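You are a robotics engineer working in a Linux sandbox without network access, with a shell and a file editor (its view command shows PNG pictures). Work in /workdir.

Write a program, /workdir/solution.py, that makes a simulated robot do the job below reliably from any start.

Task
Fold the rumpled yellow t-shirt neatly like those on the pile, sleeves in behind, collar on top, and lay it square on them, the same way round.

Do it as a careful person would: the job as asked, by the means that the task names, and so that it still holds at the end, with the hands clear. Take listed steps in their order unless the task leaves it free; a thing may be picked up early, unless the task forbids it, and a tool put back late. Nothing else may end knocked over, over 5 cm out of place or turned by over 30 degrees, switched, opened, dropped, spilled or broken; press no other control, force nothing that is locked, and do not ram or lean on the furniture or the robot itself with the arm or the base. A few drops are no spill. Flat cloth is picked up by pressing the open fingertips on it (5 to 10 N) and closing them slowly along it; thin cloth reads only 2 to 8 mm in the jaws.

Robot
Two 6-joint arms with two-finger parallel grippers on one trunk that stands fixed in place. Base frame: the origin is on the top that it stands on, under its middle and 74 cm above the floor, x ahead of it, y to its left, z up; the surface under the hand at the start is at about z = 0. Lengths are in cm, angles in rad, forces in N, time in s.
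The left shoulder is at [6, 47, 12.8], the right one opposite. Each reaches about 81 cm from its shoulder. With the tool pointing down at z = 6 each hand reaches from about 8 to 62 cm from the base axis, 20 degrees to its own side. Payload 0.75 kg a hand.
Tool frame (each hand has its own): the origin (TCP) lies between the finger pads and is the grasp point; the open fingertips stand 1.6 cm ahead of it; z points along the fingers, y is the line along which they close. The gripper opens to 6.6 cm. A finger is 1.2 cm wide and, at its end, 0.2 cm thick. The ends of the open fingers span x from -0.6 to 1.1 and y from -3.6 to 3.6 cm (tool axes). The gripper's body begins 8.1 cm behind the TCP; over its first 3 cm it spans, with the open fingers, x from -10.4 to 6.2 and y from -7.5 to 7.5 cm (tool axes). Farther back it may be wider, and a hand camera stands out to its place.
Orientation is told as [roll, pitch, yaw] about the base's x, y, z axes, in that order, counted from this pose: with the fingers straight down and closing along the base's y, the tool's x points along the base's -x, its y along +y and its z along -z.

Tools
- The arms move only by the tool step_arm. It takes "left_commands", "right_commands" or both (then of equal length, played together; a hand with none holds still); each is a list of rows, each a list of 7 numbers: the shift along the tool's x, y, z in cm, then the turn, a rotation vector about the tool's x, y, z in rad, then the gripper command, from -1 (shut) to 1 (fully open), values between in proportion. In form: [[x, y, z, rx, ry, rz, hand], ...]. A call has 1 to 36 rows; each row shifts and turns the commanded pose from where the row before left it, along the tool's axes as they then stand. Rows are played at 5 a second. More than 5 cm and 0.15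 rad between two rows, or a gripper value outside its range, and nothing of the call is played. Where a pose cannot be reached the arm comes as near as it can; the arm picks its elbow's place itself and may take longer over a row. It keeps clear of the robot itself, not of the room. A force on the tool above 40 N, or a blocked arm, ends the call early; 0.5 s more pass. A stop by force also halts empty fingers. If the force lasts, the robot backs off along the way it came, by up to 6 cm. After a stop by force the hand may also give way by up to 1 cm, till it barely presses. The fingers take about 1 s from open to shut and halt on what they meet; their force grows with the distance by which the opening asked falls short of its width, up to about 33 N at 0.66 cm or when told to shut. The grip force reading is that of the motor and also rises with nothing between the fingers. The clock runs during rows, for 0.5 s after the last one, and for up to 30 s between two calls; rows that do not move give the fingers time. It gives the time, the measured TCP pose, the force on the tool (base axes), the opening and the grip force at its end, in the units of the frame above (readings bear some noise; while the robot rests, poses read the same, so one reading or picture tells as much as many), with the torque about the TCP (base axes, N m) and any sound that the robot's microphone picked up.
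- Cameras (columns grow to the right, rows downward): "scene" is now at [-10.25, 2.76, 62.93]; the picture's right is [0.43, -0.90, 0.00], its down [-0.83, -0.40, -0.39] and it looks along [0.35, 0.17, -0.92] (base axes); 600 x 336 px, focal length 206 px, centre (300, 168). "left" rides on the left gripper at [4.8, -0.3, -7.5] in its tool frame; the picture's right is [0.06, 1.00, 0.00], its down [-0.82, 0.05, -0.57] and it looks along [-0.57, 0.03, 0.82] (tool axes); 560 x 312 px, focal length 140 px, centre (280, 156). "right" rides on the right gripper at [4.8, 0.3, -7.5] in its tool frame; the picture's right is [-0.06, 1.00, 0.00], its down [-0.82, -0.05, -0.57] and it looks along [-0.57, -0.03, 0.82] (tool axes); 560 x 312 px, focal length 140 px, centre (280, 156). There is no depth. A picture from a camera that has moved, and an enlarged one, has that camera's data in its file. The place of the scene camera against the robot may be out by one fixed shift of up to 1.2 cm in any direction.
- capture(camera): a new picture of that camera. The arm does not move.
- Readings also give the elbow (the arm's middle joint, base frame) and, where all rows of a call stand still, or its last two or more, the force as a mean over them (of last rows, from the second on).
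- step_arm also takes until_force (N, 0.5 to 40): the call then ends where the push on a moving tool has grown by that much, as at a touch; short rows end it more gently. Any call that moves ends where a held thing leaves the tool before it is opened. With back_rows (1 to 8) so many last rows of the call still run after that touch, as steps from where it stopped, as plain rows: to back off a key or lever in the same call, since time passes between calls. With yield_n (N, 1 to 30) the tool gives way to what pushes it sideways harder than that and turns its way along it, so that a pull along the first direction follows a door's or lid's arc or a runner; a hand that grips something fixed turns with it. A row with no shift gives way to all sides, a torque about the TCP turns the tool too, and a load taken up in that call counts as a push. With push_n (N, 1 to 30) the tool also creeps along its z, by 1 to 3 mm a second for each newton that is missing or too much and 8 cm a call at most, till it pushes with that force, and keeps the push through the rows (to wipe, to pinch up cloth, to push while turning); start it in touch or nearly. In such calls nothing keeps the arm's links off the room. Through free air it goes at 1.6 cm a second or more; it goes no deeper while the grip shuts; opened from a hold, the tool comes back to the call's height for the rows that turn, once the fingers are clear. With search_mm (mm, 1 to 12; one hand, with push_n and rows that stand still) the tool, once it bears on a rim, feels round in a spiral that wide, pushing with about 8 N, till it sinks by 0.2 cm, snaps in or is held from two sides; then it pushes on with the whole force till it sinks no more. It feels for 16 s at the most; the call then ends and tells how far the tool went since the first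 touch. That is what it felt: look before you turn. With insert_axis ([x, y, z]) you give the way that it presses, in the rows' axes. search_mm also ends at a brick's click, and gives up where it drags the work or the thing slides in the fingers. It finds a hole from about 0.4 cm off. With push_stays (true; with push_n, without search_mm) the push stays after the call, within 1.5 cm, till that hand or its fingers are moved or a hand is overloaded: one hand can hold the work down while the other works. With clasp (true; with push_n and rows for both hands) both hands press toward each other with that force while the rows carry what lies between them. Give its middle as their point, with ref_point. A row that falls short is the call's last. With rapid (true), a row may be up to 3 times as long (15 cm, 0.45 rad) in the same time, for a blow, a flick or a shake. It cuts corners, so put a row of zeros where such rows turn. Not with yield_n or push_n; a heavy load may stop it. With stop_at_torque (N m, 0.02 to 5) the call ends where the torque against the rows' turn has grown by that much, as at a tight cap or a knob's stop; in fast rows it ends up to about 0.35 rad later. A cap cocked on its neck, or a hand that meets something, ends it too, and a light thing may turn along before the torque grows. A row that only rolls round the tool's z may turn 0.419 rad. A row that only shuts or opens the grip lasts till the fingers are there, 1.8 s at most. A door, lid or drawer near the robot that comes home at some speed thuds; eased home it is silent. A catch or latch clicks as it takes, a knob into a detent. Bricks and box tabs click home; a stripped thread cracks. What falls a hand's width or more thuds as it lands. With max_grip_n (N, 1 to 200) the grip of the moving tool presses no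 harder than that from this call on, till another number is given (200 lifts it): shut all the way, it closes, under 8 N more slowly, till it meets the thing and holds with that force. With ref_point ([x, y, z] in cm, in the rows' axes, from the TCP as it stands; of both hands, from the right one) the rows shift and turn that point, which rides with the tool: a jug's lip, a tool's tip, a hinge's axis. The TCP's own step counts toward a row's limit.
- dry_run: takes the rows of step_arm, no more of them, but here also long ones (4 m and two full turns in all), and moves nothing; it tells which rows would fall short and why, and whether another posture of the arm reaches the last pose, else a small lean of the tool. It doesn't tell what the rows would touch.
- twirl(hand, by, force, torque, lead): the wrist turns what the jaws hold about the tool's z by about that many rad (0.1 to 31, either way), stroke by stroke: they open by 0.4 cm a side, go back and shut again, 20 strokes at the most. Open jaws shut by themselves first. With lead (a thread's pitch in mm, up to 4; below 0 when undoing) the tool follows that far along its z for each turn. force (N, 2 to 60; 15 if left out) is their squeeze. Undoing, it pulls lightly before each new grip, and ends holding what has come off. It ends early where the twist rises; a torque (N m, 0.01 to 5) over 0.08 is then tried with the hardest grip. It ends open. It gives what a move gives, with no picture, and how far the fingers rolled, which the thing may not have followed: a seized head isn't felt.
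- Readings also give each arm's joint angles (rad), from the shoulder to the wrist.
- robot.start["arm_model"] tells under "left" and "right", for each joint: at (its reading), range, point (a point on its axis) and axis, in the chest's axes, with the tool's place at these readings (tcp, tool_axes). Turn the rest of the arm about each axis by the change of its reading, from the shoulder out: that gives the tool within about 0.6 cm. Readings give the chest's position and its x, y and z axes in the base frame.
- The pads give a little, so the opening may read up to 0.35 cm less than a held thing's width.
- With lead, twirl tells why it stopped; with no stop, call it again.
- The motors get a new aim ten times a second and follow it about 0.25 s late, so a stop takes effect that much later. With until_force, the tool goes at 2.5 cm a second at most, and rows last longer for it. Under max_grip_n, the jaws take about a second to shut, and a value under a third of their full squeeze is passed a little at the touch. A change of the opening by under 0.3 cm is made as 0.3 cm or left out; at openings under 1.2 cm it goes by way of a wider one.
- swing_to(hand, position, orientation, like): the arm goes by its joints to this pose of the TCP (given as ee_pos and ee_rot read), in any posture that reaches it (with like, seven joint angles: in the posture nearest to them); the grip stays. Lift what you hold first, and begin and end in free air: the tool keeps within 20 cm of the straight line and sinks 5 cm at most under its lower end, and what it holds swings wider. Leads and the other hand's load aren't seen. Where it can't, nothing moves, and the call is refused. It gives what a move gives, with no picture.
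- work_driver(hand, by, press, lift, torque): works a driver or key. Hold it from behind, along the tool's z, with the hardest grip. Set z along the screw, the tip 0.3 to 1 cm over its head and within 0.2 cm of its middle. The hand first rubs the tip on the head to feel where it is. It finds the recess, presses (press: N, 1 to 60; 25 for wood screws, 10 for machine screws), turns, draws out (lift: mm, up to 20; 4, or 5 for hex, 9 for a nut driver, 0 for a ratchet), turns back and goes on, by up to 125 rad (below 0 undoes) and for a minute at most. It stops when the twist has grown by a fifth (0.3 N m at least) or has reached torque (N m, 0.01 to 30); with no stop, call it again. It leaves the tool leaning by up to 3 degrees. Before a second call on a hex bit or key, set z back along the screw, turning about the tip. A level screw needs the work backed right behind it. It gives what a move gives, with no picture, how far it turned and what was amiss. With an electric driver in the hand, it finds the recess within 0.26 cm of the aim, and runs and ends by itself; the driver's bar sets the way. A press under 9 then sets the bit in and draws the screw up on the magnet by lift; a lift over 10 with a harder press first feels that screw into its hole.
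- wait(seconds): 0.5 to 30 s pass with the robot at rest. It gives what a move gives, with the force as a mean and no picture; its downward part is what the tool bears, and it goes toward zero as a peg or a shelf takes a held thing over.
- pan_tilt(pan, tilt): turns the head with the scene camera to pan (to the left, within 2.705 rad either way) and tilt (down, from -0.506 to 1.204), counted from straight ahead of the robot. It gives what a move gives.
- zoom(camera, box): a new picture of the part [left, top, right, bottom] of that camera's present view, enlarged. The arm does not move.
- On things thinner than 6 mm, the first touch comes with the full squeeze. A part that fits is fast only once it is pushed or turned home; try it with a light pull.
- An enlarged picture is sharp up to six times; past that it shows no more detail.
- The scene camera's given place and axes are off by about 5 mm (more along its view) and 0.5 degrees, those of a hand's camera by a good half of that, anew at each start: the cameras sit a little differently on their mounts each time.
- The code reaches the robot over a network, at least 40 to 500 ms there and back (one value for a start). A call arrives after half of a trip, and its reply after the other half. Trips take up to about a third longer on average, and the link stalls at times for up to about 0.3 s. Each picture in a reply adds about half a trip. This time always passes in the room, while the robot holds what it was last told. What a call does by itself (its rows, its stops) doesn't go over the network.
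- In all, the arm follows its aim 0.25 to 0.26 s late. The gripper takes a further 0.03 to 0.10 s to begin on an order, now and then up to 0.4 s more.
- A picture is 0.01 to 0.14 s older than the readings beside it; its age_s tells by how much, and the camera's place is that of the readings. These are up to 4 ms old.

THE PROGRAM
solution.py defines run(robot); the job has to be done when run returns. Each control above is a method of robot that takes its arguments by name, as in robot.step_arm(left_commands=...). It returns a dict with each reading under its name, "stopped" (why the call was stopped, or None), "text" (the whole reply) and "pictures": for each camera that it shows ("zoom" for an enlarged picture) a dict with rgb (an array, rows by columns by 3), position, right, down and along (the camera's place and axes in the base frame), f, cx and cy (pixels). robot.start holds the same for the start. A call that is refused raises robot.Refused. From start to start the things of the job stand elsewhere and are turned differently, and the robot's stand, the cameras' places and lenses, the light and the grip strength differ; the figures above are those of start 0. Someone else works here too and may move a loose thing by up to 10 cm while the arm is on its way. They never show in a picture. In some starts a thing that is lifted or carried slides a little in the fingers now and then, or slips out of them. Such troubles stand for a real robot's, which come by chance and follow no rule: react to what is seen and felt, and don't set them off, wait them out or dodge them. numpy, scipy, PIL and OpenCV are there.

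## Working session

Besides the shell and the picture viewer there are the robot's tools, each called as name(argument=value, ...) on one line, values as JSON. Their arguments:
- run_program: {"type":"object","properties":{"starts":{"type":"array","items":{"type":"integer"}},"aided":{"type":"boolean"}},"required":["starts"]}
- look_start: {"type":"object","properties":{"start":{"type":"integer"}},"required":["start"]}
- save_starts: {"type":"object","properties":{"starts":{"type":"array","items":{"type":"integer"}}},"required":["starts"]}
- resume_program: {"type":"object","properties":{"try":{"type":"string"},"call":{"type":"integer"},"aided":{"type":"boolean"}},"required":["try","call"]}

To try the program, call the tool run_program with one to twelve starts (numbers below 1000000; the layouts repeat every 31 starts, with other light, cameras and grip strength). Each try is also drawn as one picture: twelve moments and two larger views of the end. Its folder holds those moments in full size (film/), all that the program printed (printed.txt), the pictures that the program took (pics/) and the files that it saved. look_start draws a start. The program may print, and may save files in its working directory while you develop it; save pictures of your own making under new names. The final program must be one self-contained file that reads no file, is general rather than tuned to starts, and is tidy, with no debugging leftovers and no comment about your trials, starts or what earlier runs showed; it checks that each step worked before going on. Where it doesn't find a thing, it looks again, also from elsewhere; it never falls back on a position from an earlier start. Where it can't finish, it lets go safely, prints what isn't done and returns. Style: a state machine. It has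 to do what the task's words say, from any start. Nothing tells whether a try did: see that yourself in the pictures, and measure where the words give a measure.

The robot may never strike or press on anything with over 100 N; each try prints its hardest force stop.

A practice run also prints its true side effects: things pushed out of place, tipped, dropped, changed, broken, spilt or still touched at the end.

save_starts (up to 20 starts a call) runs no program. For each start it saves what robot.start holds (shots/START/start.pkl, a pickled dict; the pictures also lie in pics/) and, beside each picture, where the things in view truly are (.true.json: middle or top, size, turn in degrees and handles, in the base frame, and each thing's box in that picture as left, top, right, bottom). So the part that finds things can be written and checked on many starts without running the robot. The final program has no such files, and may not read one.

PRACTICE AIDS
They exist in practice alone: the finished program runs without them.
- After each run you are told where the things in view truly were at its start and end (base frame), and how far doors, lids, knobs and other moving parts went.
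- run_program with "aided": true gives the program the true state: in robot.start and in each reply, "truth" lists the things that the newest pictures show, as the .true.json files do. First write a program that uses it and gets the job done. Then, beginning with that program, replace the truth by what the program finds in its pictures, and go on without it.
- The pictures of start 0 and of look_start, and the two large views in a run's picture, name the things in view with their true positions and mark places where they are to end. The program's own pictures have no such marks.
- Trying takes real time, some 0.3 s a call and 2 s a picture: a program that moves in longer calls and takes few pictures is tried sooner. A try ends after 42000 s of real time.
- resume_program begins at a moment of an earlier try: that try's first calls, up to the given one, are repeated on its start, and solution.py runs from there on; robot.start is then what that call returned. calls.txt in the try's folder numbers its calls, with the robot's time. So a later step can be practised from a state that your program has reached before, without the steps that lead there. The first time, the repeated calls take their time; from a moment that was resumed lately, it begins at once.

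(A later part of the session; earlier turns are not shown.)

```bash
cd /workdir && for s in 25 9 5 30 21 19; do echo "=== $s"; grep -v 'carry\|strips' runs/015_start$s/log.txt | cut -c1-210; done
```

```text
=== 25
{}
[0] 0s/0 CALIBRATE
   cal [0.06, 0.4614, 0.5207, 0.0003, -0.0032, -0.004]
[12] 12s/45 look area 356 print 0 collar 0.33 hems [50.7]
[12] 12s/45 SHAKE_OUT
   plan [9.5, 14.3] 0.4 ['left', ([34.0, 17.0], 38)] {'l': [(-48, 10), (-48, 72), (-48, 12)]} 0.1s
     press l r=40 tilt=10 z3.6 F2>z0.6 F15>z0.5 F12 e[-0.3 -0.4] W0.41 10s
   plan [9.2, 20.3] 0.4 [([35.0, 6.0], 158)] {'l': [(-48, 12), (-13, 48), (-13, 12)], 'r': [(48, 15), (83, 24), (83, 24)]} 0.3s
     press r r=58 tilt=15 z2.5 F3>z0.6 F13>z0.6 F8 e[ 0.1 -0.1] W0.18 9s
[34] 58s/2681 look area 1063 print 46 collar 0.08 hems [11.3, 23.0] | folded () len 35.8 top 2.0 hem(r 8.27 s 0.18) side-1(18.5..5.6 r 0.08 b 0.2) side1(34.1..-2.7 r 1.85 b 2.1) print [ -3.1 -13.5] wr 31
[34] 58s/2681 LAY_BY_SHOULDERS
   plan [118.8, 9.5] 1.1 [([33.0, 10.0], 7)] {'r': [(86, 45), (64, 48), (64, 36)], 'l': [(-36, 15), (-57, 24), (-57, 12)]} 0.3s
     press r r=68 tilt=45 z2.8 F4>z0.0 F6>z0.1 F11 e[-0.4  0.4] W0.22 10s
     press l r=29 tilt=15 z3.5 F3>z0.4 F17>z0.4 F13 e[ 0.1 -0.4] W0.52 10s
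[49] 88s/3706 look area 1389 print 61 collar 0.16 hems [0.6, 8.3] | folded () len 42.5 top 1.1 hem(r 0.08 s -0.00) side-1(16.0..15.7 r 0.07 b 0.2) side1(15.3..15.8 r 0.07 b 0.1) print [  0.1 -14.1] wr 4
[49] 88s/3706 FOLD_FIRST_SIDE
   plan [11.5, 83.5, 6.9, 101.1] 6.0 [-1, ([33.0, 19.0], 38)] {'l': [(7, 5), (38, 84), (37, 12)], 'r': [(37, 30), (68, 24), (67, 24)]} 0.5s
     press l r=51 tilt=5 z3.1 F3>z0.4 F9>z0.3 F9 e[ 0.  -0.3] W0.33>z0.3 F9 e[-0.  -0.3] W0.33>z0.3 F10 e[-0.  -0.3] W0.33>z0.3 F10 e[-0.  -0.3] W0.33>z0.3 F9 e[-0.  -0.3] W0.33>z0.3 F8 e[-0.  -0.3] W0.33>z0.3 
     press r r=65 tilt=30 z2.2 F3>z1.2 F13>z1.1 F12 e[0.7 0.1] W0.18>z2.3 F-3>z3.3 F-4>z1.8 F1>z1.2 F11>z1.1 F10 e[0.9 0.5] W0.18>z1.9 F-3>z3.1 F-4>z2.2 F3>z1.3 F14>z1.1 F12 e[1.  0.1] W0.37 27s
     laid [69] 128s/5839 l err[ 0.1 -0.   0. ] w0.30 | r err[0.5 0.1 0.1] w0.37
[74] 136s/5971 look area 1153 print 62 | folded (-1,) len 42.6 top 1.0 hem(r 0.05 s -0.00) side-1(9.7..9.6 r 0.12 b 0.3) side1(15.4..15.3 r 0.06 b 0.1) print [  0.4 -13.5] wr 40
[74] 136s/5972 FOLD_SECOND_SIDE
   plan [0.0, 121.3] 0.6 [] {'l': [(37, 0), (37, 0), (37, 0)], 'r': [(37, 5), (37, 36), (37, 12)]} 0.2s
     press l r=51 tilt=0 z3.2 F3>z0.3 F12>z0.3 F11 e[-0. -0.] W0.48 9s
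     press r r=50 tilt=5 z2.8 F3>z0.4 F10>z0.4 F12 e[ 0.3 -0.1] W0.52 9s
     laid [82] 153s/6527 l err[-0.   0.1  0.1] w0.30 | r err[0.2 0.1 0.3] w0.30
[87] 160s/6647 look area 843 print 64 | folded (-1, 1) len 42.8 top 1.0 hem(r 0.15 s -0.01) side-1(9.6..10.2 r 0.07 b 0.1) side1(9.5..10.2 r 0.14 b 0.4) print [  0.1 -13.6] wr 11
[87] 160s/6647 FOLD_IN_HALF
   plan [0.0] 4.1 [] {'l': [(-53, 30), (-53, 36), (-53, 36)], 'r': [(107, 50), (107, 60), (107, 36)]} 0.2s
     press l r=29 tilt=30 z3.2 F3>z0.9 F7>z0.9 F12>z0.8 F6 e[0.3 0. ] W0.44>z4.1 F-4>z5.5 F-5>z3.0 F1>z0.9 F7>z0.9 F12>z0.8 F8 e[ 0.4 -0.6] W0.41>z4.1 F-6>z5.6 F-5>z3.3 F2>z0.9 F12>z0.9 F13>z0.9 F13>z0.7 F9 e[ 
     press r r=67 tilt=50 z2.3 F3>z0.1 F6>z0.0 F12>z0.1 F10 e[-0.2  0.4] W0.33>z1.2 F-4>z2.3 F-5>z2.2 F2>z0.0 F6>z-0.0 F10>z0.1 F11 e[-0.4  1.1] W0.44>z0.7 F-4>z1.5 F-5>z2.2 F2>z0.2 F3>z0.0 F7>z0.0 F13>z0.1 F15
     laid [118] 203s/7760 l err[ 0.8 -0.1  0.2] w0.48 | r err[ 0.2 -0.1  0.9] w0.44
[123] 210s/7835 look area 471 print 51 | folded (-1, 1) len 21.7 top -0.2 hem(r 0.18 s 0.35) side-1(13.0..10.1 r 1.02 b 2.0) side1(12.5..9.5 r 0.56 b 0.4) print [  1.  -14.4] wr 22
[123] 210s/7835 LAY_ON_PILE
   plan [0.0] 1.1 [] {'l': [(-57, 20), (-67, 48), (-67, 24)], 'r': [(123, 20), (113, 24), (113, 24)]} 0.3s
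     press l r=27 tilt=20 z3.9 F3>z0.7 F9>z0.7 F14>z0.5 F13 e[-0.  -0.4] W0.33>z4.0 F-5>z5.5 F-5>z3.5 F3>z0.8 F6>z0.7 F10>z0.6 F13>z0.5 F10 e[ 0.2 -0.4] W0.33>z4.1 F-6>z5.5 F-4>z3.6 F4>z0.6 F7>z0.5 F12>z0.5 F14
     press r r=56 tilt=20 z3.2 F3>z0.3 F4>z0.2 F12>z0.2 F13 e[-0.7  0.2] W0.33>z1.8 F-6>z3.3 F-4>z2.8 F0>z0.5 F4>z0.2 F7>z0.2 F15>z0.2 F14 e[-0.1  1. ] W0.41>z1.2 F-4>z2.8 F-5>z2.9 F1>z0.6 F4>z0.2 F8>z0.2 F17>z
   find_pile err 0.30 shift 0.8
     laid [163] 261s/8875 l err[ 0.2 -0.2  0.6] w0.37 | r err[0.  0.1 0.1] w0.37
[165] 265s/8976 CHECK_PILE
   END pile [24.26, -21.5, 0.4] State.DONE
[168] 268s/8986 DONE
The shirt lies folded on the pile.
FINISHED [171] 275s/9000 setbacks 0
=== 9
{'outer': -0.3}
[0] 0s/0 CALIBRATE
   cal [-0.4524, 0.3766, -0.03, -0.0042, -0.0014, -0.0061]
[12] 11s/40 look area 359 print 0 collar 0.30 hems [54.4]
[12] 11s/40 SHAKE_OUT
   plan [8.0, 13.2] 0.3 ['left', ([34.0, 17.0], 38)] {'l': [(-53, 10), (-53, 72), (-53, 12)]} 0.1s
     press l r=37 tilt=10 z3.2 F3>z0.4 F12>z0.3 F10 e[-0.3 -0.2] W0.40 9s
   plan [7.8, 18.2] 0.5 [([35.0, 6.0], 158)] {'l': [(-53, 12), (-20, 48), (-20, 12)], 'r': [(31, 5), (64, 24), (64, 24)]} 0.3s
     press r r=55 tilt=5 z2.8 F2>z0.0 F8>z-0.1 F9 e[ 0.4 -0.1] W0.18 9s
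[34] 54s/2777 look area 915 print 0 collar 0.14 hems [12.4, 22.9]
[34] 54s/2777 LAY_BY_SHOULDERS
   plan [7.8, 133.0] 1.4 [([31.0, 12.0], 158)] {'l': [(-35, 10), (-68, 84), (-68, 12)], 'r': [(86, 35), (43, 72), (43, 12)]} 0.3s
     press l r=28 tilt=10 z3.3 F4>z2.5 F3>z0.4 F13>z0.4 F13>z0.4 F9 e[-0.1 -0.2] W0.36 11s
     press r r=65 tilt=35 z3.0 F3>z1.6 F2>z-0.2 F3>z-0.5 F8>z-0.5 F10 e[-0.6  0.5] W0.40 11s
[50] 84s/3763 look area 1289 print 0 collar 0.16 hems [6.0, 21.6]
[50] 84s/3763 LAY_BY_SHOULDERS
   plan [78.8, 7.9] 1.7 [([33.0, 8.0], 7)] {'r': [(70, 15), (99, 36), (99, 36)], 'l': [(-128, 15), (-99, 24), (-99, 12)]} 0.2s
     press r r=55 tilt=15 z2.6 F3>z-0.1 F7>z-0.1 F10 e[ 0.6 -0.1] W0.44 9s
     press l r=21 tilt=15 z3.1 F3>z0.5 F21>z0.6 F11 e[ 0.2 -0.1] W0.36 9s
[63] 109s/4868 look area 1292 print 62 collar 0.18 hems [3.5, 27.8] | folded () len 42.6 top 1.0 hem(r 0.67 s 0.04) side-1(16.2..14.7 r 0.10 b 0.1) side1(4.1..16.9 r 0.24 b 0.1) print [ -0.3 -14.2] wr 15
[63] 109s/4868 FOLD_FIRST_SIDE
   plan [8.7, 54.3, 5.9, 89.7] 3.5 [-1, ([33.0, 19.0], 45)] {'l': [(7, 5), (45, 84), (45, 12)], 'r': [(27, 25), (65, 36), (65, 12)]} 0.5s
     press l r=54 tilt=5 z3.0 F4>z0.3 F8>z0.3 F10 e[ 0.1 -0.5] W0.48 9s
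     press r r=62 tilt=25 z2.6 F3>z0.5 F11>z0.4 F10 e[ 0.6 -0.2] W0.32 9s
     laid [73] 131s/5717 l err[ 0.2 -0.   0.2] w0.40 | r err[ 0.1  0.2 -0.1] w0.18
[78] 138s/5844 look area 1209 print 63 | folded (-1,) len 42.6 top 1.5 hem(r 0.12 s 0.05) side-1(9.7..13.9 r 0.17 b 0.4) side1(15.1..15.3 r 0.17 b 0.1) print [ -0.7 -14. ] wr 88
[78] 138s/5844 FOLD_SECOND_SIDE
   plan [0.0, 172.7] 0.6 [] {'l': [(49, 0), (50, 0), (50, 0)], 'r': [(49, 5), (50, 24), (50, 12)]} 0.2s
     press l r=50 tilt=0 z3.4 F3>z0.3 F10>z0.3 F11 e[0.2 0.1] W0.40 8s
     press r r=51 tilt=5 z2.9 F2>z-0.1 F6>z-0.1 F11 e[0.1 0.1] W0.48 8s
     laid [86] 154s/6360 l err[ 0.3 -0.1 -0.2] w0.32 | r err[-0.2 -0.1 -0.5] w0.42
[91] 161s/6463 look area 820 print 62 | folded (-1, 1) len 42.9 top 1.9 hem(r 0.24 s 0.17) side-1(8.5..10.2 r 0.10 b 0.2) side1(8.9..10.6 r 0.37 b 0.7) print [  0.2 -13.2] wr 56
[91] 161s/6463 FOLD_IN_HALF
   plan [0.0] 6.8 [] {'l': [(-46, 30), (-46, 36), (-46, 36)], 'r': [(104, 50), (104, 60), (104, 36)]} 0.2s
     press l r=30 tilt=30 z3.5 F4>z0.6 F12>z0.6 F14>z0.5 F8 e[ 0.2 -0.2] W0.24>z4.0 F-4>z5.6 F-5>z3.0 F1>z0.7 F8>z0.7 F10>z0.6 F14>z0.6 F10 e[ 0.5 -0.7] W0.36>z3.7 F-6>z5.3 F-5>z3.3 F3>z0.7 F11>z0.6 F16>z0.6 F1
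     press r r=69 tilt=50 z2.8 F4>z-0.2 F5>z-0.2 F10>z-0.3 F8 e[-0.3  0.6] W0.26>z0.4 F-5>z1.8 F-4>z2.2 F2>z0.1 F2>z-0.2 F6>z-0.1 F10>z-0.2 F13 e[-0.  1.] W0.36>z-0.1 F-3>z0.7 F-5>z2.2 F2>z0.2 F3>z-0.2 F8>z-0.1
     laid [123] 200s/7647 l err[ 0.4 -0.   0.2] w0.36 | r err[0.4 0.  0.6] w0.28
[128] 207s/7696 look area 457 print 61 | folded (-1, 1) len 20.4 top 1.5 hem(r 0.16 s -0.01) side-1(13.3..9.0 r 0.19 b 0.5) side1(10.4..6.3 r 0.14 b 0.2) print [ -2.  -14.3] wr 16
[128] 207s/7696 LAY_ON_PILE
   plan [0.0] 2.2 [] {'l': [(-38, 25), (-72, 60), (-72, 36)], 'r': [(132, 45), (98, 24), (98, 24)]} 0.3s
     press l r=30 tilt=25 z3.8 F3>z0.8 F12>z0.7 F15>z0.7 F11 e[-0.4 -0.4] W0.42>z3.9 F-6>z5.5 F-5>z3.4 F5>z2.8 F5>z0.8 F9>z0.7 F13>z0.6 F10 e[-0.4 -0.5] W0.44>z3.9 F-5>z5.5 F-6>z3.4 F2>z0.8 F8>z0.7 F14>z0.7 F15
     press r r=60 tilt=45 z3.2 F3>z0.1 F4>z-0.0 F10>z-0.1 F12 e[-0.4  0.2] W0.30>z0.5 F-4>z2.2 F-4>z2.6 F1>z2.3 F3>z0.2 F3>z0.0 F8>z-0.1 F11 e[-0.6  0.5] W0.36>z1.0 F-3>z2.0 F-4>z2.8 F1>z0.4 F4>z0.0 F6>z0.0 F13
   find_pile err 0.25 shift 0.0
     laid [168] 254s/8757 l err[ 0.1 -0.2  0.3] w0.42 | r err[0.4 0.4 0. ] w0.36
[170] 258s/8887 CHECK_PILE
   END pile [26.32, -23.29, 0.31] State.DONE
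[173] 262s/8898 DONE
The shirt lies folded on the pile.
FINISHED [176] 267s/8911 setbacks 0
=== 5
{'HALF_FOLD_TRAVEL': 23.0, 'HALF_FOLD_RISE': [(25, 4), (29, 8.5), (35, 12)], 'HALF_FOLD_SLOPE': [(24, 12.3), (15, 12.3), (9, 12), (5.5, 9), (2.5, 5.3), (0, 1.5)], 'outer': -0.3, 'sweep': (2.4, 3.0)}
[0] 0s/0 CALIBRATE
   cal [-0.4191, 0.0993, 0.7056, 0.0005, -0.0014, 0.0011]
[12] 13s/50 look area 352 print 0 collar 0.29 hems [53.7]
[12] 13s/50 SHAKE_OUT
   plan [10.2, 14.1] 0.3 ['left', ([34.0, 17.0], 38)] {'l': [(-61, 20), (-61, 72), (-51, 12)]} 0.1s
     press l r=39 tilt=20 z3.0 F3>z0.8 F15>z0.9 F11 e[-0.2 -0.4] W0.32 10s
   plan [10.0, 21.4] 0.5 [([35.0, 6.0], 158)] {'l': [(-51, 12), (-11, 48), (-11, 12)], 'r': [(48, 20), (87, 24), (87, 24)]} 0.3s
     press r r=61 tilt=20 z2.5 F2>z0.4 F10>z0.4 F9 e[-0.   0.2] W0.00>z1.9 F-4>z3.3 F-4>z1.9 F0>z0.3 F5>z0.3 F11>z0.3 F13 e[0.3 0.8] W0.32 19s
[41] 70s/3445 look area 1014 print 36 collar 0.10 hems [12.7, 17.1]
[41] 70s/3445 LAY_BY_SHOULDERS
   plan [115.3, 10.4] 1.0 [([33.0, 10.0], 0)] {'r': [(82, 40), (53, 48), (53, 24)], 'l': [(-40, 15), (-68, 24), (-68, 12)]} 0.3s
     press r r=67 tilt=40 z2.6 F3>z0.4 F8>z0.3 F11 e[-0.2  0.5] W0.35 9s
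     press l r=29 tilt=15 z3.3 F3>z0.5 F18>z0.6 F12 e[-0.  -0.3] W0.38 9s
[55] 99s/4881 look area 1360 print 61 collar 0.22 hems [0.5, 26.3] | folded () len 42.3 top 1.2 hem(r 0.17 s -0.00) side-1(17.5..15.1 r 0.07 b 0.1) side1(14.2..15.7 r 0.10 b 0.2) print [  0.2 -14. ] wr 22
[55] 99s/4881 FOLD_FIRST_SIDE
   plan [12.6, 53.5, 8.3, 82.7] 2.8 [1, ([33.0, 14.0], 38)] {'l': [(-1, 35), (37, 12), (37, 12)], 'r': [(-1, 0), (37, 84), (37, 24)]} 0.5s
     press l r=63 tilt=35 z3.0 F4>z0.7 F10>z0.7 F12 e[ 0.3 -0. ] W0.38 9s
     press r r=50 tilt=0 z2.5 F3>z0.1 F8>z0.1 F13 e[ 0.3 -0.1] W0.38 9s
     laid [64] 122s/5922 l err[0.1 0.  0.1] w0.32 | r err[ 0.3 -0.3 -0.1] w0.35
[69] 129s/6082 look area 1126 print 65 | folded (1,) len 43.1 top 1.3 hem(r 0.13 s 0.00) side-1(16.9..15.0 r 0.04 b 0.1) side1(8.3..9.3 r 0.15 b 0.5) print [  0.2 -13.8] wr 23
[69] 129s/6082 FOLD_SECOND_SIDE
   plan [0.0, 153.7] 0.6 [] {'l': [(38, 5), (38, 24), (38, 12)], 'r': [(38, 0), (38, 0), (38, 0)]} 0.2s
     press l r=39 tilt=5 z3.2 F2>z0.3 F10>z0.3 F10 e[0.2 0.1] W0.56 10s
     press r r=54 tilt=0 z2.4 F3>z0.1 F8>z0.1 F11 e[0.3 0. ] W0.42 10s
     laid [77] 147s/6598 l err[0.1 0.  0.2] w0.28 | r err[ 0.3  0.1 -0.1] w0.21
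[82] 154s/6721 look area 790 print 62 | folded (1, -1) len 43.0 top 1.2 hem(r 0.13 s -0.01) side-1(9.6..10.1 r 0.38 b 0.9) side1(8.0..8.5 r 0.15 b 0.4) print [  0.7 -13.5] wr 44
[82] 154s/6721 FOLD_IN_HALF
   plan [0.0] 4.6 [] {'l': [(-51, 30), (-51, 36), (-51, 36)], 'r': [(-61, 30), (-61, 60), (-61, 12)]} 0.2s
     press l r=37 tilt=30 z3.4 F4>z0.9 F15>z0.9 F12 e[ 0.3 -0.3] W0.38>z3.9 F-6>z5.4 F-5>z2.9 F2>z1.0 F9>z1.0 F10 e[ 0.7 -0.5] W0.63 20s
     press r r=62 tilt=30 z2.8 F4>z0.4 F9>z0.3 F10 e[-0.1  0.3] W0.53>z0.3 F10 e[-0.1  0.3] W0.53>z0.3 F10 e[-0.1  0.3] W0.53>z0.3 F10 e[-0.1  0.3] W0.53>z0.3 F10 e[-0.1  0.3] W0.53>z0.3 F10 e[-0.1  0.3] W0.53 
     laid [102] 184s/7723 l err[ 0.5 -0.1  0.2] w0.53 | r err[0.4 0.4 0.5] w0.45
   TEXT 103 left hand out of reach, approached as far as the arm can: row 6 (row 6: the arm would meet the robot's body; short by 0.3 cm and 0.0 rad)
   SETBACK [103] 187s/7767 l [8.4 1.9 2.1] w2.20 q[ 1.6  0.2  2.1 -0.8  0.4  1.5] | r [17.6 -9.7  2.7] w2.13 q[1.2 0.2 2.  0.2 0.8 2.2]
fold_in_half: a hand fell short of its pose
[104] 187s/7772 RECOVER
[113] 201s/7864 look area 406 print 60 | folded (1, -1) len 21.8 top -0.7 hem(r 0.11 s -0.05) side-1(13.1..15.1 r 0.16 b 0.2) side1(7.2..9.2 r 0.17 b 0.3) print [ -2.3 -14.2] wr 9
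[113] 201s/7864 LAY_ON_PILE
   plan [0.0] 2.1 [] {'l': [(-42, 30), (-57, 72), (-57, 36)], 'r': [(138, 30), (123, 36), (123, 36)]} 0.4s
     press l r=36 tilt=30 z3.7 F3>z0.8 F8>z0.8 F13>z0.8 F9 e[-0.  -0.4] W0.35>z3.8 F-5>z5.3 F-5>z3.4 F2>z0.9 F5>z0.8 F11>z0.8 F11 e[ 0.1 -1. ] W0.35>z3.7 F-4>z5.1 F-6>z3.5 F2>z0.9 F7>z0.8 F14>z0.7 F11 e[ 0.  -0
     press r r=57 tilt=30 z2.7 F2>z0.6 F7>z0.6 F13>z0.5 F14 e[-0.3  0.2] W0.35>z1.7 F-5>z3.3 F-5>z2.6 F2>z0.6 F6>z0.6 F13>z0.4 F14 e[-0.4  0.3] W0.42>z1.6 F-4>z3.1 F-4>z2.6 F2>z0.6 F6>z0.6 F12>z0.4 F16 e[-0.4  
   find_pile err 0.25 shift 0.5
     laid [151] 253s/9051 l err[-0.1 -0.2  0.4] w0.32 | r err[ 0.1 -0.1 -0. ] w0.42
[152] 256s/9099 CHECK_PILE
   END pile [22.32, -22.0, 0.58] State.DONE
[156] 260s/9110 DONE
The shirt lies folded on the pile.
FINISHED [160] 267s/9122 setbacks 1
=== 30
{'HALF_FOLD_RISE': [(25.5, 4), (27, 10), (29, 17.5)], 'HALF_FOLD_SLOPE': [(24, 17.7), (18, 17), (12.5, 14), (7.5, 10), (3.2, 5.5), (0, 1.5)], 'outer': -0.3}
[0] 0s/0 CALIBRATE
   cal [0.4708, 0.2652, -0.1635, 0.0064, -0.0067, 0.0124]
[12] 14s/57 look area 357 print 0 collar 0.31 hems [51.5]
[12] 14s/57 SHAKE_OUT
   plan [16.0, 17.6] 0.3 ['left', ([34.0, 22.0], 45)] {'l': [(-65, 20), (-65, 72), (-55, 12)]} 0.1s
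     press l r=47 tilt=20 z2.9 F3>z0.3 F8>z0.4 F11 e[-0.5 -0.3] W0.32 11s
   plan [15.7, 27.1] 0.8 [([42.0, 6.0], 142)] {'l': [(-55, 12), (-35, 72), (-35, 12)], 'r': [(58, 35), (77, 24), (77, 12)]} 0.3s
     press r r=66 tilt=35 z2.3 F3>z0.4 F8>z0.4 F10 e[-0.1  0.3] W0.20 11s
[35] 66s/2997 look area 926 print 5 collar 0.12 hems [9.4, 19.3]
[35] 66s/2997 LAY_BY_SHOULDERS
   plan [197.1, 17.6] 1.6 [([33.0, 10.0], -7)] {'r': [(70, 50), (45, 60), (45, 24)], 'l': [(-42, 15), (-66, 24), (-66, 12)]} 0.2s
     press r r=71 tilt=50 z2.7 F3>z0.7 F8>z0.7 F10 e[-0.2  0.6] W0.50 10s
     press l r=39 tilt=15 z3.3 F3>z0.3 F11>z0.4 F14 e[-0.2 -0.5] W0.58 10s
[49] 97s/4182 look area 1404 print 55 collar 0.20 hems [0.9, 17.3] | folded () len 42.4 top 1.2 hem(r 0.22 s 0.01) side-1(17.4..15.3 r 0.16 b 0.2) side1(14.3..15.9 r 0.07 b 0.1) print [  0.2 -13.7] wr 26
[49] 97s/4182 FOLD_FIRST_SIDE
   plan [18.4, 36.1, 14.0, 60.8] 2.1 [1, ([37.0, 19.0], 45)] {'l': [(-11, 35), (45, 12), (45, 12)], 'r': [(-11, 5), (45, 84), (45, 12)]} 0.6s
     press l r=65 tilt=35 z3.0 F3>z0.9 F12>z0.8 F10 e[0.6 0.2] W0.20 10s
     press r r=53 tilt=5 z2.5 F2>z0.0 F10>z0.0 F10 e[ 0.4 -0.2] W0.47 10s
     laid [58] 122s/5296 l err[0.2 0.1 0.1] w0.16 | r err[0.1 0.5 0.5] w0.20
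[63] 129s/5442 look area 1168 print 60 | folded (1,) len 42.9 top 1.8 hem(r 0.16 s -0.03) side-1(17.4..15.0 r 0.10 b 0.1) side1(8.7..11.5 r 0.09 b 0.3) print [  0.5 -12.5] wr 9
[63] 129s/5442 FOLD_SECOND_SIDE
   plan [0.0, 291.6] 0.6 [] {'l': [(43, 0), (42, 24), (42, 12)], 'r': [(43, 15), (42, 12), (42, 12)]} 0.2s
     press l r=39 tilt=0 z3.2 F2>z0.2 F8>z0.2 F12 e[-0.1 -0. ] W0.61 11s
     press r r=58 tilt=15 z2.5 F2>z0.2 F10>z0.2 F9 e[0.  0.2] W0.63 11s
     laid [71] 148s/6141 l err[-0.1 -0.1  0.2] w0.32 | r err[ 0.3 -0.  -0.1] w0.34
[76] 157s/6307 look area 812 print 58 | folded (1, -1) len 41.9 top 2.3 hem(r 0.39 s 0.06) side-1(11.6..11.7 r 0.18 b 0.6) side1(7.2..7.3 r 0.10 b 0.3) print [ -0.8 -11.7] wr 40
[76] 157s/6307 FOLD_IN_HALF
   plan [0.0] 10.3 [] {'l': [(-44, 30), (-44, 36), (-44, 36)], 'r': [(96, 50), (86, 60), (86, 24)]} 0.2s
     press l r=36 tilt=30 z3.3 F3>z0.9 F14>z0.8 F9 e[ 0.1 -0.1] W0.41>z4.0 F-5>z5.5 F-4>z3.0 F2>z0.9 F10>z0.9 F13>z0.8 F11 e[ 0.9 -0.4] W0.61>z0.8 F10 e[ 0.9 -0.4] W0.59>z0.8 F11 e[ 0.9 -0.4] W0.59>z0.8 F10 e[ 
     press r r=70 tilt=50 z2.7 F3>z0.7 F8>z0.7 F11 e[-0.4  0.5] W0.34>z1.1 F-4>z2.5 F-4>z2.3 F2>z0.7 F6>z0.7 F10>z0.7 F11 e[-0.4  1.1] W0.40>z0.8 F-4>z1.8 F-4>z2.4 F2>z0.7 F5>z0.7 F11>z0.7 F14 e[-0.   0.8] W0.4
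     laid [104] 205s/7810 l err[0.5 0.1 0. ] w0.52 | r err[-0.  -0.3 -0.2] w0.40
   find_pile err 0.32 shift 0.5
[109] 214s/7925 look area 425 print 52 | folded (1, -1) len 21.8 top -0.5 hem(r 0.03 s -0.11) side-1(10.9..8.4 r 0.28 b 0.5) side1(12.0..9.6 r 0.59 b 0.8) print [  0.8 -14.4] wr 27
[109] 214s/7925 LAY_ON_PILE
   plan [0.0] 1.8 [] {'l': [(-47, 25), (-119, 36), (-119, 36)], 'r': [(123, 30), (51, 24), (51, 36)]} 0.3s
     press l r=37 tilt=25 z3.6 F3>z0.8 F10>z0.7 F9 e[-0.  -0.2] W0.59>z3.8 F-5>z5.4 F-5>z3.2 F2>z1.0 F6>z0.7 F11>z0.8 F12 e[ 0.4 -1. ] W0.67>z3.7 F-5>z5.1 F-5>z3.5 F2>z0.7 F7>z0.6 F12>z0.7 F16 e[ 0.2 -1. ] W0.5
     press r r=59 tilt=30 z3.3 F3>z0.5 F8>z0.5 F13 e[-0.1  0.3] W0.22>z1.9 F-4>z3.4 F-4>z2.9 F0>z0.6 F4>z0.5 F10>z0.5 F15 e[-0.1  0.8] W0.29>z1.3 F-4>z2.8 F-3>z2.8 F1>z0.6 F3>z0.6 F12>z0.5 F15 e[0.  0.7] W0.32 
   find_pile err 0.32 shift 0.1
     laid [146] 269s/9199 l err[0.1 0.  0.2] w0.43 | r err[ 0.1 -0.1  0.2] w0.29
[148] 274s/9279 CHECK_PILE
   END pile [20.22, -18.91, -0.51] State.DONE
[151] 277s/9294 DONE
The shirt lies folded on the pile.
FINISHED [154] 285s/9305 setbacks 0
=== 21
{'HALF_FOLD_TRAVEL': 23.0, 'HALF_FOLD_RISE': [(25, 4), (29, 8.5), (35, 12)], 'HALF_FOLD_SLOPE': [(24, 12.3), (15, 12.3), (9, 12), (5.5, 9), (2.5, 5.3), (0, 1.5)], 'outer': 1.0, 'PACKET_OPENING': 5.0, 'roll': 0,
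[0] 0s/0 CALIBRATE
   cal [-0.0199, -0.3511, -0.1122, 0.0027, 0.0056, -0.0011]
[12] 13s/46 look area 352 print 0 collar 0.32 hems [52.6]
[12] 13s/46 SHAKE_OUT
   plan [11.4, 13.5] 0.4 ['left', ([34.0, 17.0], 38)] {'l': [(-55, 10), (-55, 72), (-55, 12)]} 0.1s
     press l r=37 tilt=10 z3.2 F3>z0.6 F12>z0.6 F13 e[-0.3 -0.1] W0.62 10s
   plan [11.1, 23.4] 0.5 [([39.0, 5.0], 150)] {'l': [(-55, 12), (-28, 60), (-28, 12)], 'r': [(50, 10), (77, 24), (77, 12)]} 0.3s
     press r r=57 tilt=10 z2.8 F3>z0.1 F7>z0.0 F13 e[-0.6  0.3] W0.20 10s
[34] 59s/2438 look area 1027 print 36 collar 0.29 hems [12.3, 27.8]
[34] 59s/2438 LAY_BY_SHOULDERS
   plan [130.4, 11.0] 0.9 [([31.0, 10.0], 0)] {'r': [(80, 40), (61, 48), (61, 24)], 'l': [(-42, 15), (-60, 24), (-60, 12)]} 0.3s
     press r r=67 tilt=40 z3.2 F3>z0.3 F9>z0.3 F11 e[-0.4  0.6] W0.28 9s
     press l r=36 tilt=15 z3.3 F3>z0.6 F15>z0.6 F13 e[-0.2 -0.4] W0.38 9s
[48] 89s/3647 look area 1386 print 57 collar 0.17 hems [0.9, 16.2] | folded () len 42.0 top 1.4 hem(r 0.15 s 0.01) side-1(16.1..15.1 r 0.09 b 0.2) side1(15.5..15.2 r 0.06 b 0.1) print [ -0.7 -13.4] wr 7
[48] 89s/3647 FOLD_FIRST_SIDE
   plan [14.5, 9.4, 7.7, 59.1] 2.9 [1, ([31.0, -2.0], -68)] {'r': [(8, 35), (-58, 84), (-58, 12)], 'l': [(-2, 0), (-68, 36), (-68, 12)]} 0.5s
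     press r r=65 tilt=35 z3.0 F4>z0.9 F11>z0.9 F10 e[0.2 0.6] W0.38 9s
     press l r=45 tilt=0 z2.7 F3>z0.3 F8>z0.2 F13 e[ 0.3 -0.3] W0.54 9s
     laid [57] 113s/4705 r err[ 0.2 -0.3  0.3] w0.22 | l err[ 0.2 -0.1 -0. ] w0.30
   find_pile err 0.15 shift 0.6
[62] 120s/4903 look area 1166 print 57 | folded (1,) len 43.1 top 1.0 hem(r 0.07 s -0.01) side-1(17.8..14.9 r 0.19 b 0.5) side1(11.1..9.1 r 0.11 b 0.1) print [ -0.4 -14. ] wr 2
[62] 120s/4903 FOLD_SECOND_SIDE
   plan [41.8, 0.0] 0.6 [] {'l': [(-64, 0), (-64, 0), (-64, 0)], 'r': [(116, 0), (116, 0), (116, 0)]} 0.2s
     press l r=35 tilt=0 z3.0 F3>z0.2 F9>z0.2 F13 e[-0.2  0.1] W0.48 13s
     press r r=52 tilt=0 z3.1 F3>z0.1 F9>z0.1 F11 e[-0.2 -0.2] W0.38 13s
     laid [71] 141s/5564 l err[ 0.1  0.  -0.1] w0.18 | r err[ 0.  0. -0.] w0.37
[76] 147s/5734 look area 807 print 51 | folded (1, -1) len 41.1 top 1.4 hem(r 0.40 s 0.16) side-1(8.5..8.3 r 0.36 b 0.8) side1(11.6..11.3 r 0.35 b 0.3) print [  0.4 -13.2] wr 31
[76] 147s/5734 FOLD_IN_HALF
   plan [0.0] 3.4 [] {'l': [(23, 5), (23, 48), (23, 12)], 'r': [(-167, 5), (-167, 12), (-167, 24)]} 0.2s
     press l r=55 tilt=5 z3.1 F4>z0.3 F10>z0.3 F10 e[0.1 0. ] W0.28>z2.3 F-5>z3.8 F-5>z3.1 F2>z0.3 F12>z0.2 F12 e[0.1 0.1] W0.34>z2.5 F-4>z3.9 F-5>z3.1 F3>z0.3 F11>z0.3 F13 e[ 0.2 -0.1] W0.32 31s
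     press r r=45 tilt=5 z3.1 F3>z0.3 F6>z0.2 F11 e[-0.2  0.1] W0.30>z3.2 F-4>z4.7 F-4>z3.3 F3>z0.3 F8>z0.2 F13 e[0.2 0.3] W0.50>z0.2 F13 e[0.2 0.3] W0.50>z0.2 F14 e[0.2 0.3] W0.50>z0.2 F14 e[0.2 0.3] W0.50>z0.
     laid [103] 189s/7575 l err[0.1 0.2 0.5] w0.31 | r err[ 0.1 -0.6 -0.5] w0.49
[109] 198s/7641 look area 409 print 53 | folded (1, -1) len 19.9 top 0.4 hem(r 0.10 s 0.09) side-1(10.5..7.7 r 0.46 b 0.5) side1(12.7..9.9 r 0.28 b 0.2) print [  0.1 -14.4] wr 4
[109] 198s/7641 LAY_ON_PILE
   plan [0.0] 2.2 [] {'l': [(-157, 25), (-73, 60), (-73, 24)], 'r': [(23, 25), (107, 48), (107, 24)]} 0.3s
     press l r=50 tilt=25 z3.3 F4>z0.5 F6>z0.4 F16>z0.5 F12 e[-0.4  0.3] W0.14>z2.7 F-5>z4.1 F-4>z3.1 F2>z0.4 F2>z0.3 F13>z0.3 F17 e[0.4 0.2] W0.82>z2.4 F-6>z3.9 F-5>z3.2 F2>z0.6 F3>z0.3 F14>z0.3 F14 e[-0.2 -0.
     press r r=49 tilt=25 z3.5 F2>z0.3 F6>z0.3 F18>z0.3 F10 e[-0.4  0.1] W0.00>z2.9 F-5>z4.3 F-5>z3.1 F1>z0.7 F4>z0.5 F11>z0.5 F15 e[0.2 1. ] W0.00>z2.4 F-4>z3.8 F-5>z3.1 F1>z0.8 F6>z0.6 F15>z0.5 F12 e[0.1 0.9]
   find_pile err 0.57 shift 0.0
     laid [148] 254s/8705 l err[0.  0.1 0.2] w0.32 | r err[-0.2  0.   0.1] w0.30
[149] 257s/8763 CHECK_PILE
   END pile [10.65, -20.41, 0.29] State.DONE
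[153] 261s/8919 DONE
The shirt lies folded on the pile.
   TEXT 154 right hand out of reach, approached as far as the arm can: row 8 (row 8: the arm can't take that pose from this posture; short by 0.6 cm and 0.017 rad)
   SETBACK [154] 265s/8979 l [32.7 46.7 23.7] w2.39 q[ 0.  -0.3  1.8  0.   1.6  0.1] | r [  9.6 -30.6  16. ] w2.38 q[ 0.3 -1.4  2.8  0.8  1.3 -1.1]
Traceback (most recent call last):
  File "solution.py", line 1873, in run
    try: job.run()
         ~~~~~~~^^
  File "solution.py", line 1324, in run
    getattr(self, state.value)()
    ~~~~~~~~~~~~~~~~~~~~~~~~~~^^
  File "solution.py", line 1802, in g
    try: r = f()
             ~^^
  File "solution.py", line 1866, in done
    s = 'left' if S.eyes.pile.frame.origin[1] > 0 else 'right'; q = at_height(S.eyes.pile.frame.origin, 7); S.hands.go({s: outward(s, q + at_height(10 * unit((SHOULDER[s] - q)[:2]), 9), .9)})
                                                                                                            ~~~~~~~~~~^^^^^^^^^^^^^^^^^^^^^^^^^^^^^^^^^^^^^^^^^^^^^^^^^^^^^^^^^^^^^^^^^^^^^^^^^
  File "solution.py", line 973, in go
    self.arms.move({side: self._route(side, *pose) for side, pose in poses.items()}, openings=openings)
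    ~~~~~~~~~~~~~~^^^^^^^^^^^^^^^^^^^^^^^^^^^^^^^^^^^^^^^^^^^^^^^^^^^^^^^^^^^^^^^^^^^^^^^^^^^^^^^^^^^^^
  File "solution.py", line 276, in move
    self.flush()
    ~~~~~~~~~~^^
  File "solution.py", line 253, in flush
    raise Setback("a hand fell short of its pose")
<run_path>.Setback: a hand fell short of its pose
CRASH [155] 265s/8987
FINISHED [155] 265s/8987 setbacks 0
=== 19
{'HALF_FOLD_TRAVEL': 23.0, 'HALF_FOLD_RISE': [(25, 4), (29, 8.5), (35, 12)], 'HALF_FOLD_SLOPE': [(24, 12.3), (15, 12.3), (9, 12), (5.5, 9), (2.5, 5.3), (0, 1.5)]}
[0] 0s/0 CALIBRATE
   cal [-0.6191, -0.2413, -0.6051, -0.0041, 0.0015, 0.0014]
[12] 13s/43 look area 355 print 0 collar 0.29 hems [50.8]
[12] 13s/43 SHAKE_OUT
   plan [6.0, 9.5] 0.3 ['left', ([34.0, 17.0], 38)] {'l': [(-64, 20), (-64, 72), (-54, 12)]} 0.1s
     press l r=36 tilt=20 z2.8 F4>z0.4 F10>z0.5 F8 e[-0.2 -0. ] W0.35 11s
   plan [5.7, 17.0] 1.0 [([40.0, -8.0], -158)] {'l': [(-54, 12), (-18, 36), (-28, 12)], 'r': [(50, 25), (76, 60), (66, 12)]} 0.3s
     press r r=62 tilt=25 z2.5 F2>z0.5 F10>z0.5 F9 e[0.6 0.2] W0.34 10s
[35] 63s/2796 look area 923 print 15 collar 0.10 hems [14.0, 14.6]
[35] 63s/2796 LAY_BY_SHOULDERS
   plan [6.2, 5.1] 1.3 [([31.0, 6.0], 0)] {'r': [(126, 25), (53, 36), (53, 12)], 'l': [(4, 15), (-69, 24), (-69, 12)]} 0.5s
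     press r r=57 tilt=25 z3.0 F4>z0.6 F13>z0.6 F10 e[-0.1 -0.2] W0.25 9s
     press l r=42 tilt=15 z2.7 F2>z0.2 F6>z0.2 F9 e[ 0.  -0.2] W0.45 9s
[49] 93s/4002 look area 1366 print 57 collar 0.25 hems [0.2, 17.5] | folded () len 41.6 top 1.2 hem(r 0.05 s 0.02) side-1(16.7..15.6 r 0.10 b 0.2) side1(14.9..16.0 r 0.07 b 0.0) print [  0.5 -13.7] wr 30
[49] 93s/4002 FOLD_FIRST_SIDE
   plan [9.6, 3.9, 5.1, 30.5] 2.3 [1, ([30.0, -6.0], -60)] {'r': [(-2, 35), (-60, 84), (-60, 0)], 'l': [(-2, 0), (-60, 36), (-60, 12)]} 0.5s
     press r r=62 tilt=35 z2.8 F4>z0.7 F10>z0.5 F10 e[ 0.4 -0.2] W0.33 9s
     press l r=49 tilt=0 z2.8 F2>z-0.1 F6>z-0.1 F13 e[0.3 0. ] W0.74 9s
     laid [58] 116s/5038 r err[-0.3 -0.3 -0.4] w0.18 | l err[ 0.2  0.5 -0.2] w0.28
[63] 123s/5204 look area 1121 print 58 | folded (1,) len 42.6 top 1.5 hem(r 0.14 s 0.05) side-1(15.9..15.2 r 0.14 b 0.1) side1(9.2..9.7 r 0.16 b 0.2) print [  0.7 -12.9] wr 0
[63] 123s/5204 FOLD_SECOND_SIDE
   plan [54.1, 0.0] 0.6 [] {'l': [(-58, 0), (-58, 0), (-58, 0)], 'r': [(122, 0), (122, 0), (122, 0)]} 0.2s
     press l r=37 tilt=0 z3.4 F3>z0.1 F12>z0.1 F14 e[-0.1  0.2] W0.54 14s
     press r r=50 tilt=0 z3.1 F4>z0.3 F11>z0.2 F10 e[-0.2 -0. ] W0.37 14s
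     laid [72] 145s/5899 l err[ 0.3 -0.   0.1] w0.22 | r err[-0.1  0.1 -0. ] w0.31
[77] 151s/6015 look area 808 print 52 | folded (1, -1) len 41.7 top 1.2 hem(r 0.04 s 0.04) side-1(9.2..9.7 r 0.82 b 1.9) side1(9.5..10.0 r 0.14 b 0.2) print [  1.1 -12.1] wr 0
[77] 151s/6015 FOLD_IN_HALF
   plan [0.0] 5.9 [] {'l': [(-137, 30), (-137, 60), (-137, 36)], 'r': [(-157, 5), (173, 12), (173, 12)]} 0.2s
     press l r=57 tilt=30 z3.0 F3>z0.3 F8>z0.3 F14>z0.3 F11 e[-0.  0.] W0.72 12s
     press r r=40 tilt=5 z2.8 F3>z0.3 F5>z0.3 F12>z0.3 F12 e[ 0.4 -0.1] W0.63 12s
     laid [91] 174s/6836 l err[0.7 0.  0.9] w0.26 | r err[ 0.5 -0.3 -0.9] w0.28
[96] 182s/6994 look area 433 print 55 | folded (1, -1) len 22.1 top 0.8 hem(r 0.14 s -0.12) side-1(11.8..10.6 r 0.13 b 0.2) side1(10.1..8.8 r 0.46 b 0.4) print [ -0.5 -14.4] wr 8
[96] 182s/6994 LAY_ON_PILE
   plan [0.0] 6.6 [] {'l': [(-145, 25), (-126, 84), (-126, 36)], 'r': [(-155, 5), (-146, 12), (-146, 12)]} 0.3s
     press l r=51 tilt=25 z3.1 F3>z0.6 F4>z0.4 F12>z0.3 F15 e[-0.3  0. ] W0.52>z2.2 F-5>z3.8 F-4>z3.0 F1>z0.6 F2>z0.3 F10>z0.3 F18 e[ 0.1 -0.4] W0.37>z1.9 F-5>z3.5 F-5>z3.3 F3>z0.4 F6>z0.4 F16>z0.4 F16 e[-0.2 -
     press r r=42 tilt=5 z3.3 F2>z0.4 F5>z0.3 F12>z0.3 F13 e[0.  0.2] W0.24>z3.3 F-4>z4.7 F-5>z3.2 F3>z0.5 F4>z0.3 F15>z0.3 F13 e[0.2 0.3] W0.28>z3.1 F-4>z4.7 F-4>z3.1 F2>z0.6 F4>z0.4 F15>z0.4 F14 e[0.2 0.6] W0
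   find_pile err inf shift 0.0
     laid [134] 236s/8339 l err[0.2 0.  0.4] w0.32 | r err[-0.1  0.2  0. ] w0.30
[136] 240s/8446 CHECK_PILE
   END pile [5.24, -21.76, -0.11] State.DONE
[140] 245s/8603 DONE
The shirt lies folded on the pile.
   TEXT 141 right hand out of reach, approached as far as the arm can: row 9 (row 9: joint 5 at its end (1 is at the shoulder); short by 1.2 cm and 0.105 rad)
   SETBACK [141] 249s/8660 l [32.7 46.9 23.9] w4.51 q[ 0.  -0.3  1.8  0.   1.6 -0.8] | r [  8.4 -32.7  16.5] w4.52 q[-0.7 -1.3  2.7  0.8  2.2 -2. ]
Traceback (most recent call last):
  File "solution.py", line 1873, in run
    try: job.run()
         ~~~~~~~^^
  File "solution.py", line 1324, in run
    getattr(self, state.value)()
    ~~~~~~~~~~~~~~~~~~~~~~~~~~^^
  File "solution.py", line 1802, in g
    try: r = f()
             ~^^
  File "solution.py", line 1866, in done
    s = 'left' if S.eyes.pile.frame.origin[1] > 0 else 'right'; q = at_height(S.eyes.pile.frame.origin, 7); S.hands.go({s: outward(s, q + at_height(10 * unit((SHOULDER[s] - q)[:2]), 9), .9)})
                                                                                                            ~~~~~~~~~~^^^^^^^^^^^^^^^^^^^^^^^^^^^^^^^^^^^^^^^^^^^^^^^^^^^^^^^^^^^^^^^^^^^^^^^^^
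  File "solution.py", line 973, in go
    self.arms.move({side: self._route(side, *pose) for side, pose in poses.items()}, openings=openings)
    ~~~~~~~~~~~~~~^^^^^^^^^^^^^^^^^^^^^^^^^^^^^^^^^^^^^^^^^^^^^^^^^^^^^^^^^^^^^^^^^^^^^^^^^^^^^^^^^^^^^
  File "solution.py", line 276, in move
    self.flush()
    ~~~~~~~~~~^^
  File "solution.py", line 253, in flush
    raise Setback("a hand fell short of its pose")
<run_path>.Setback: a hand fell short of its pose
CRASH [142] 249s/8668
FINISHED [142] 249s/8668 setbacks 0
```

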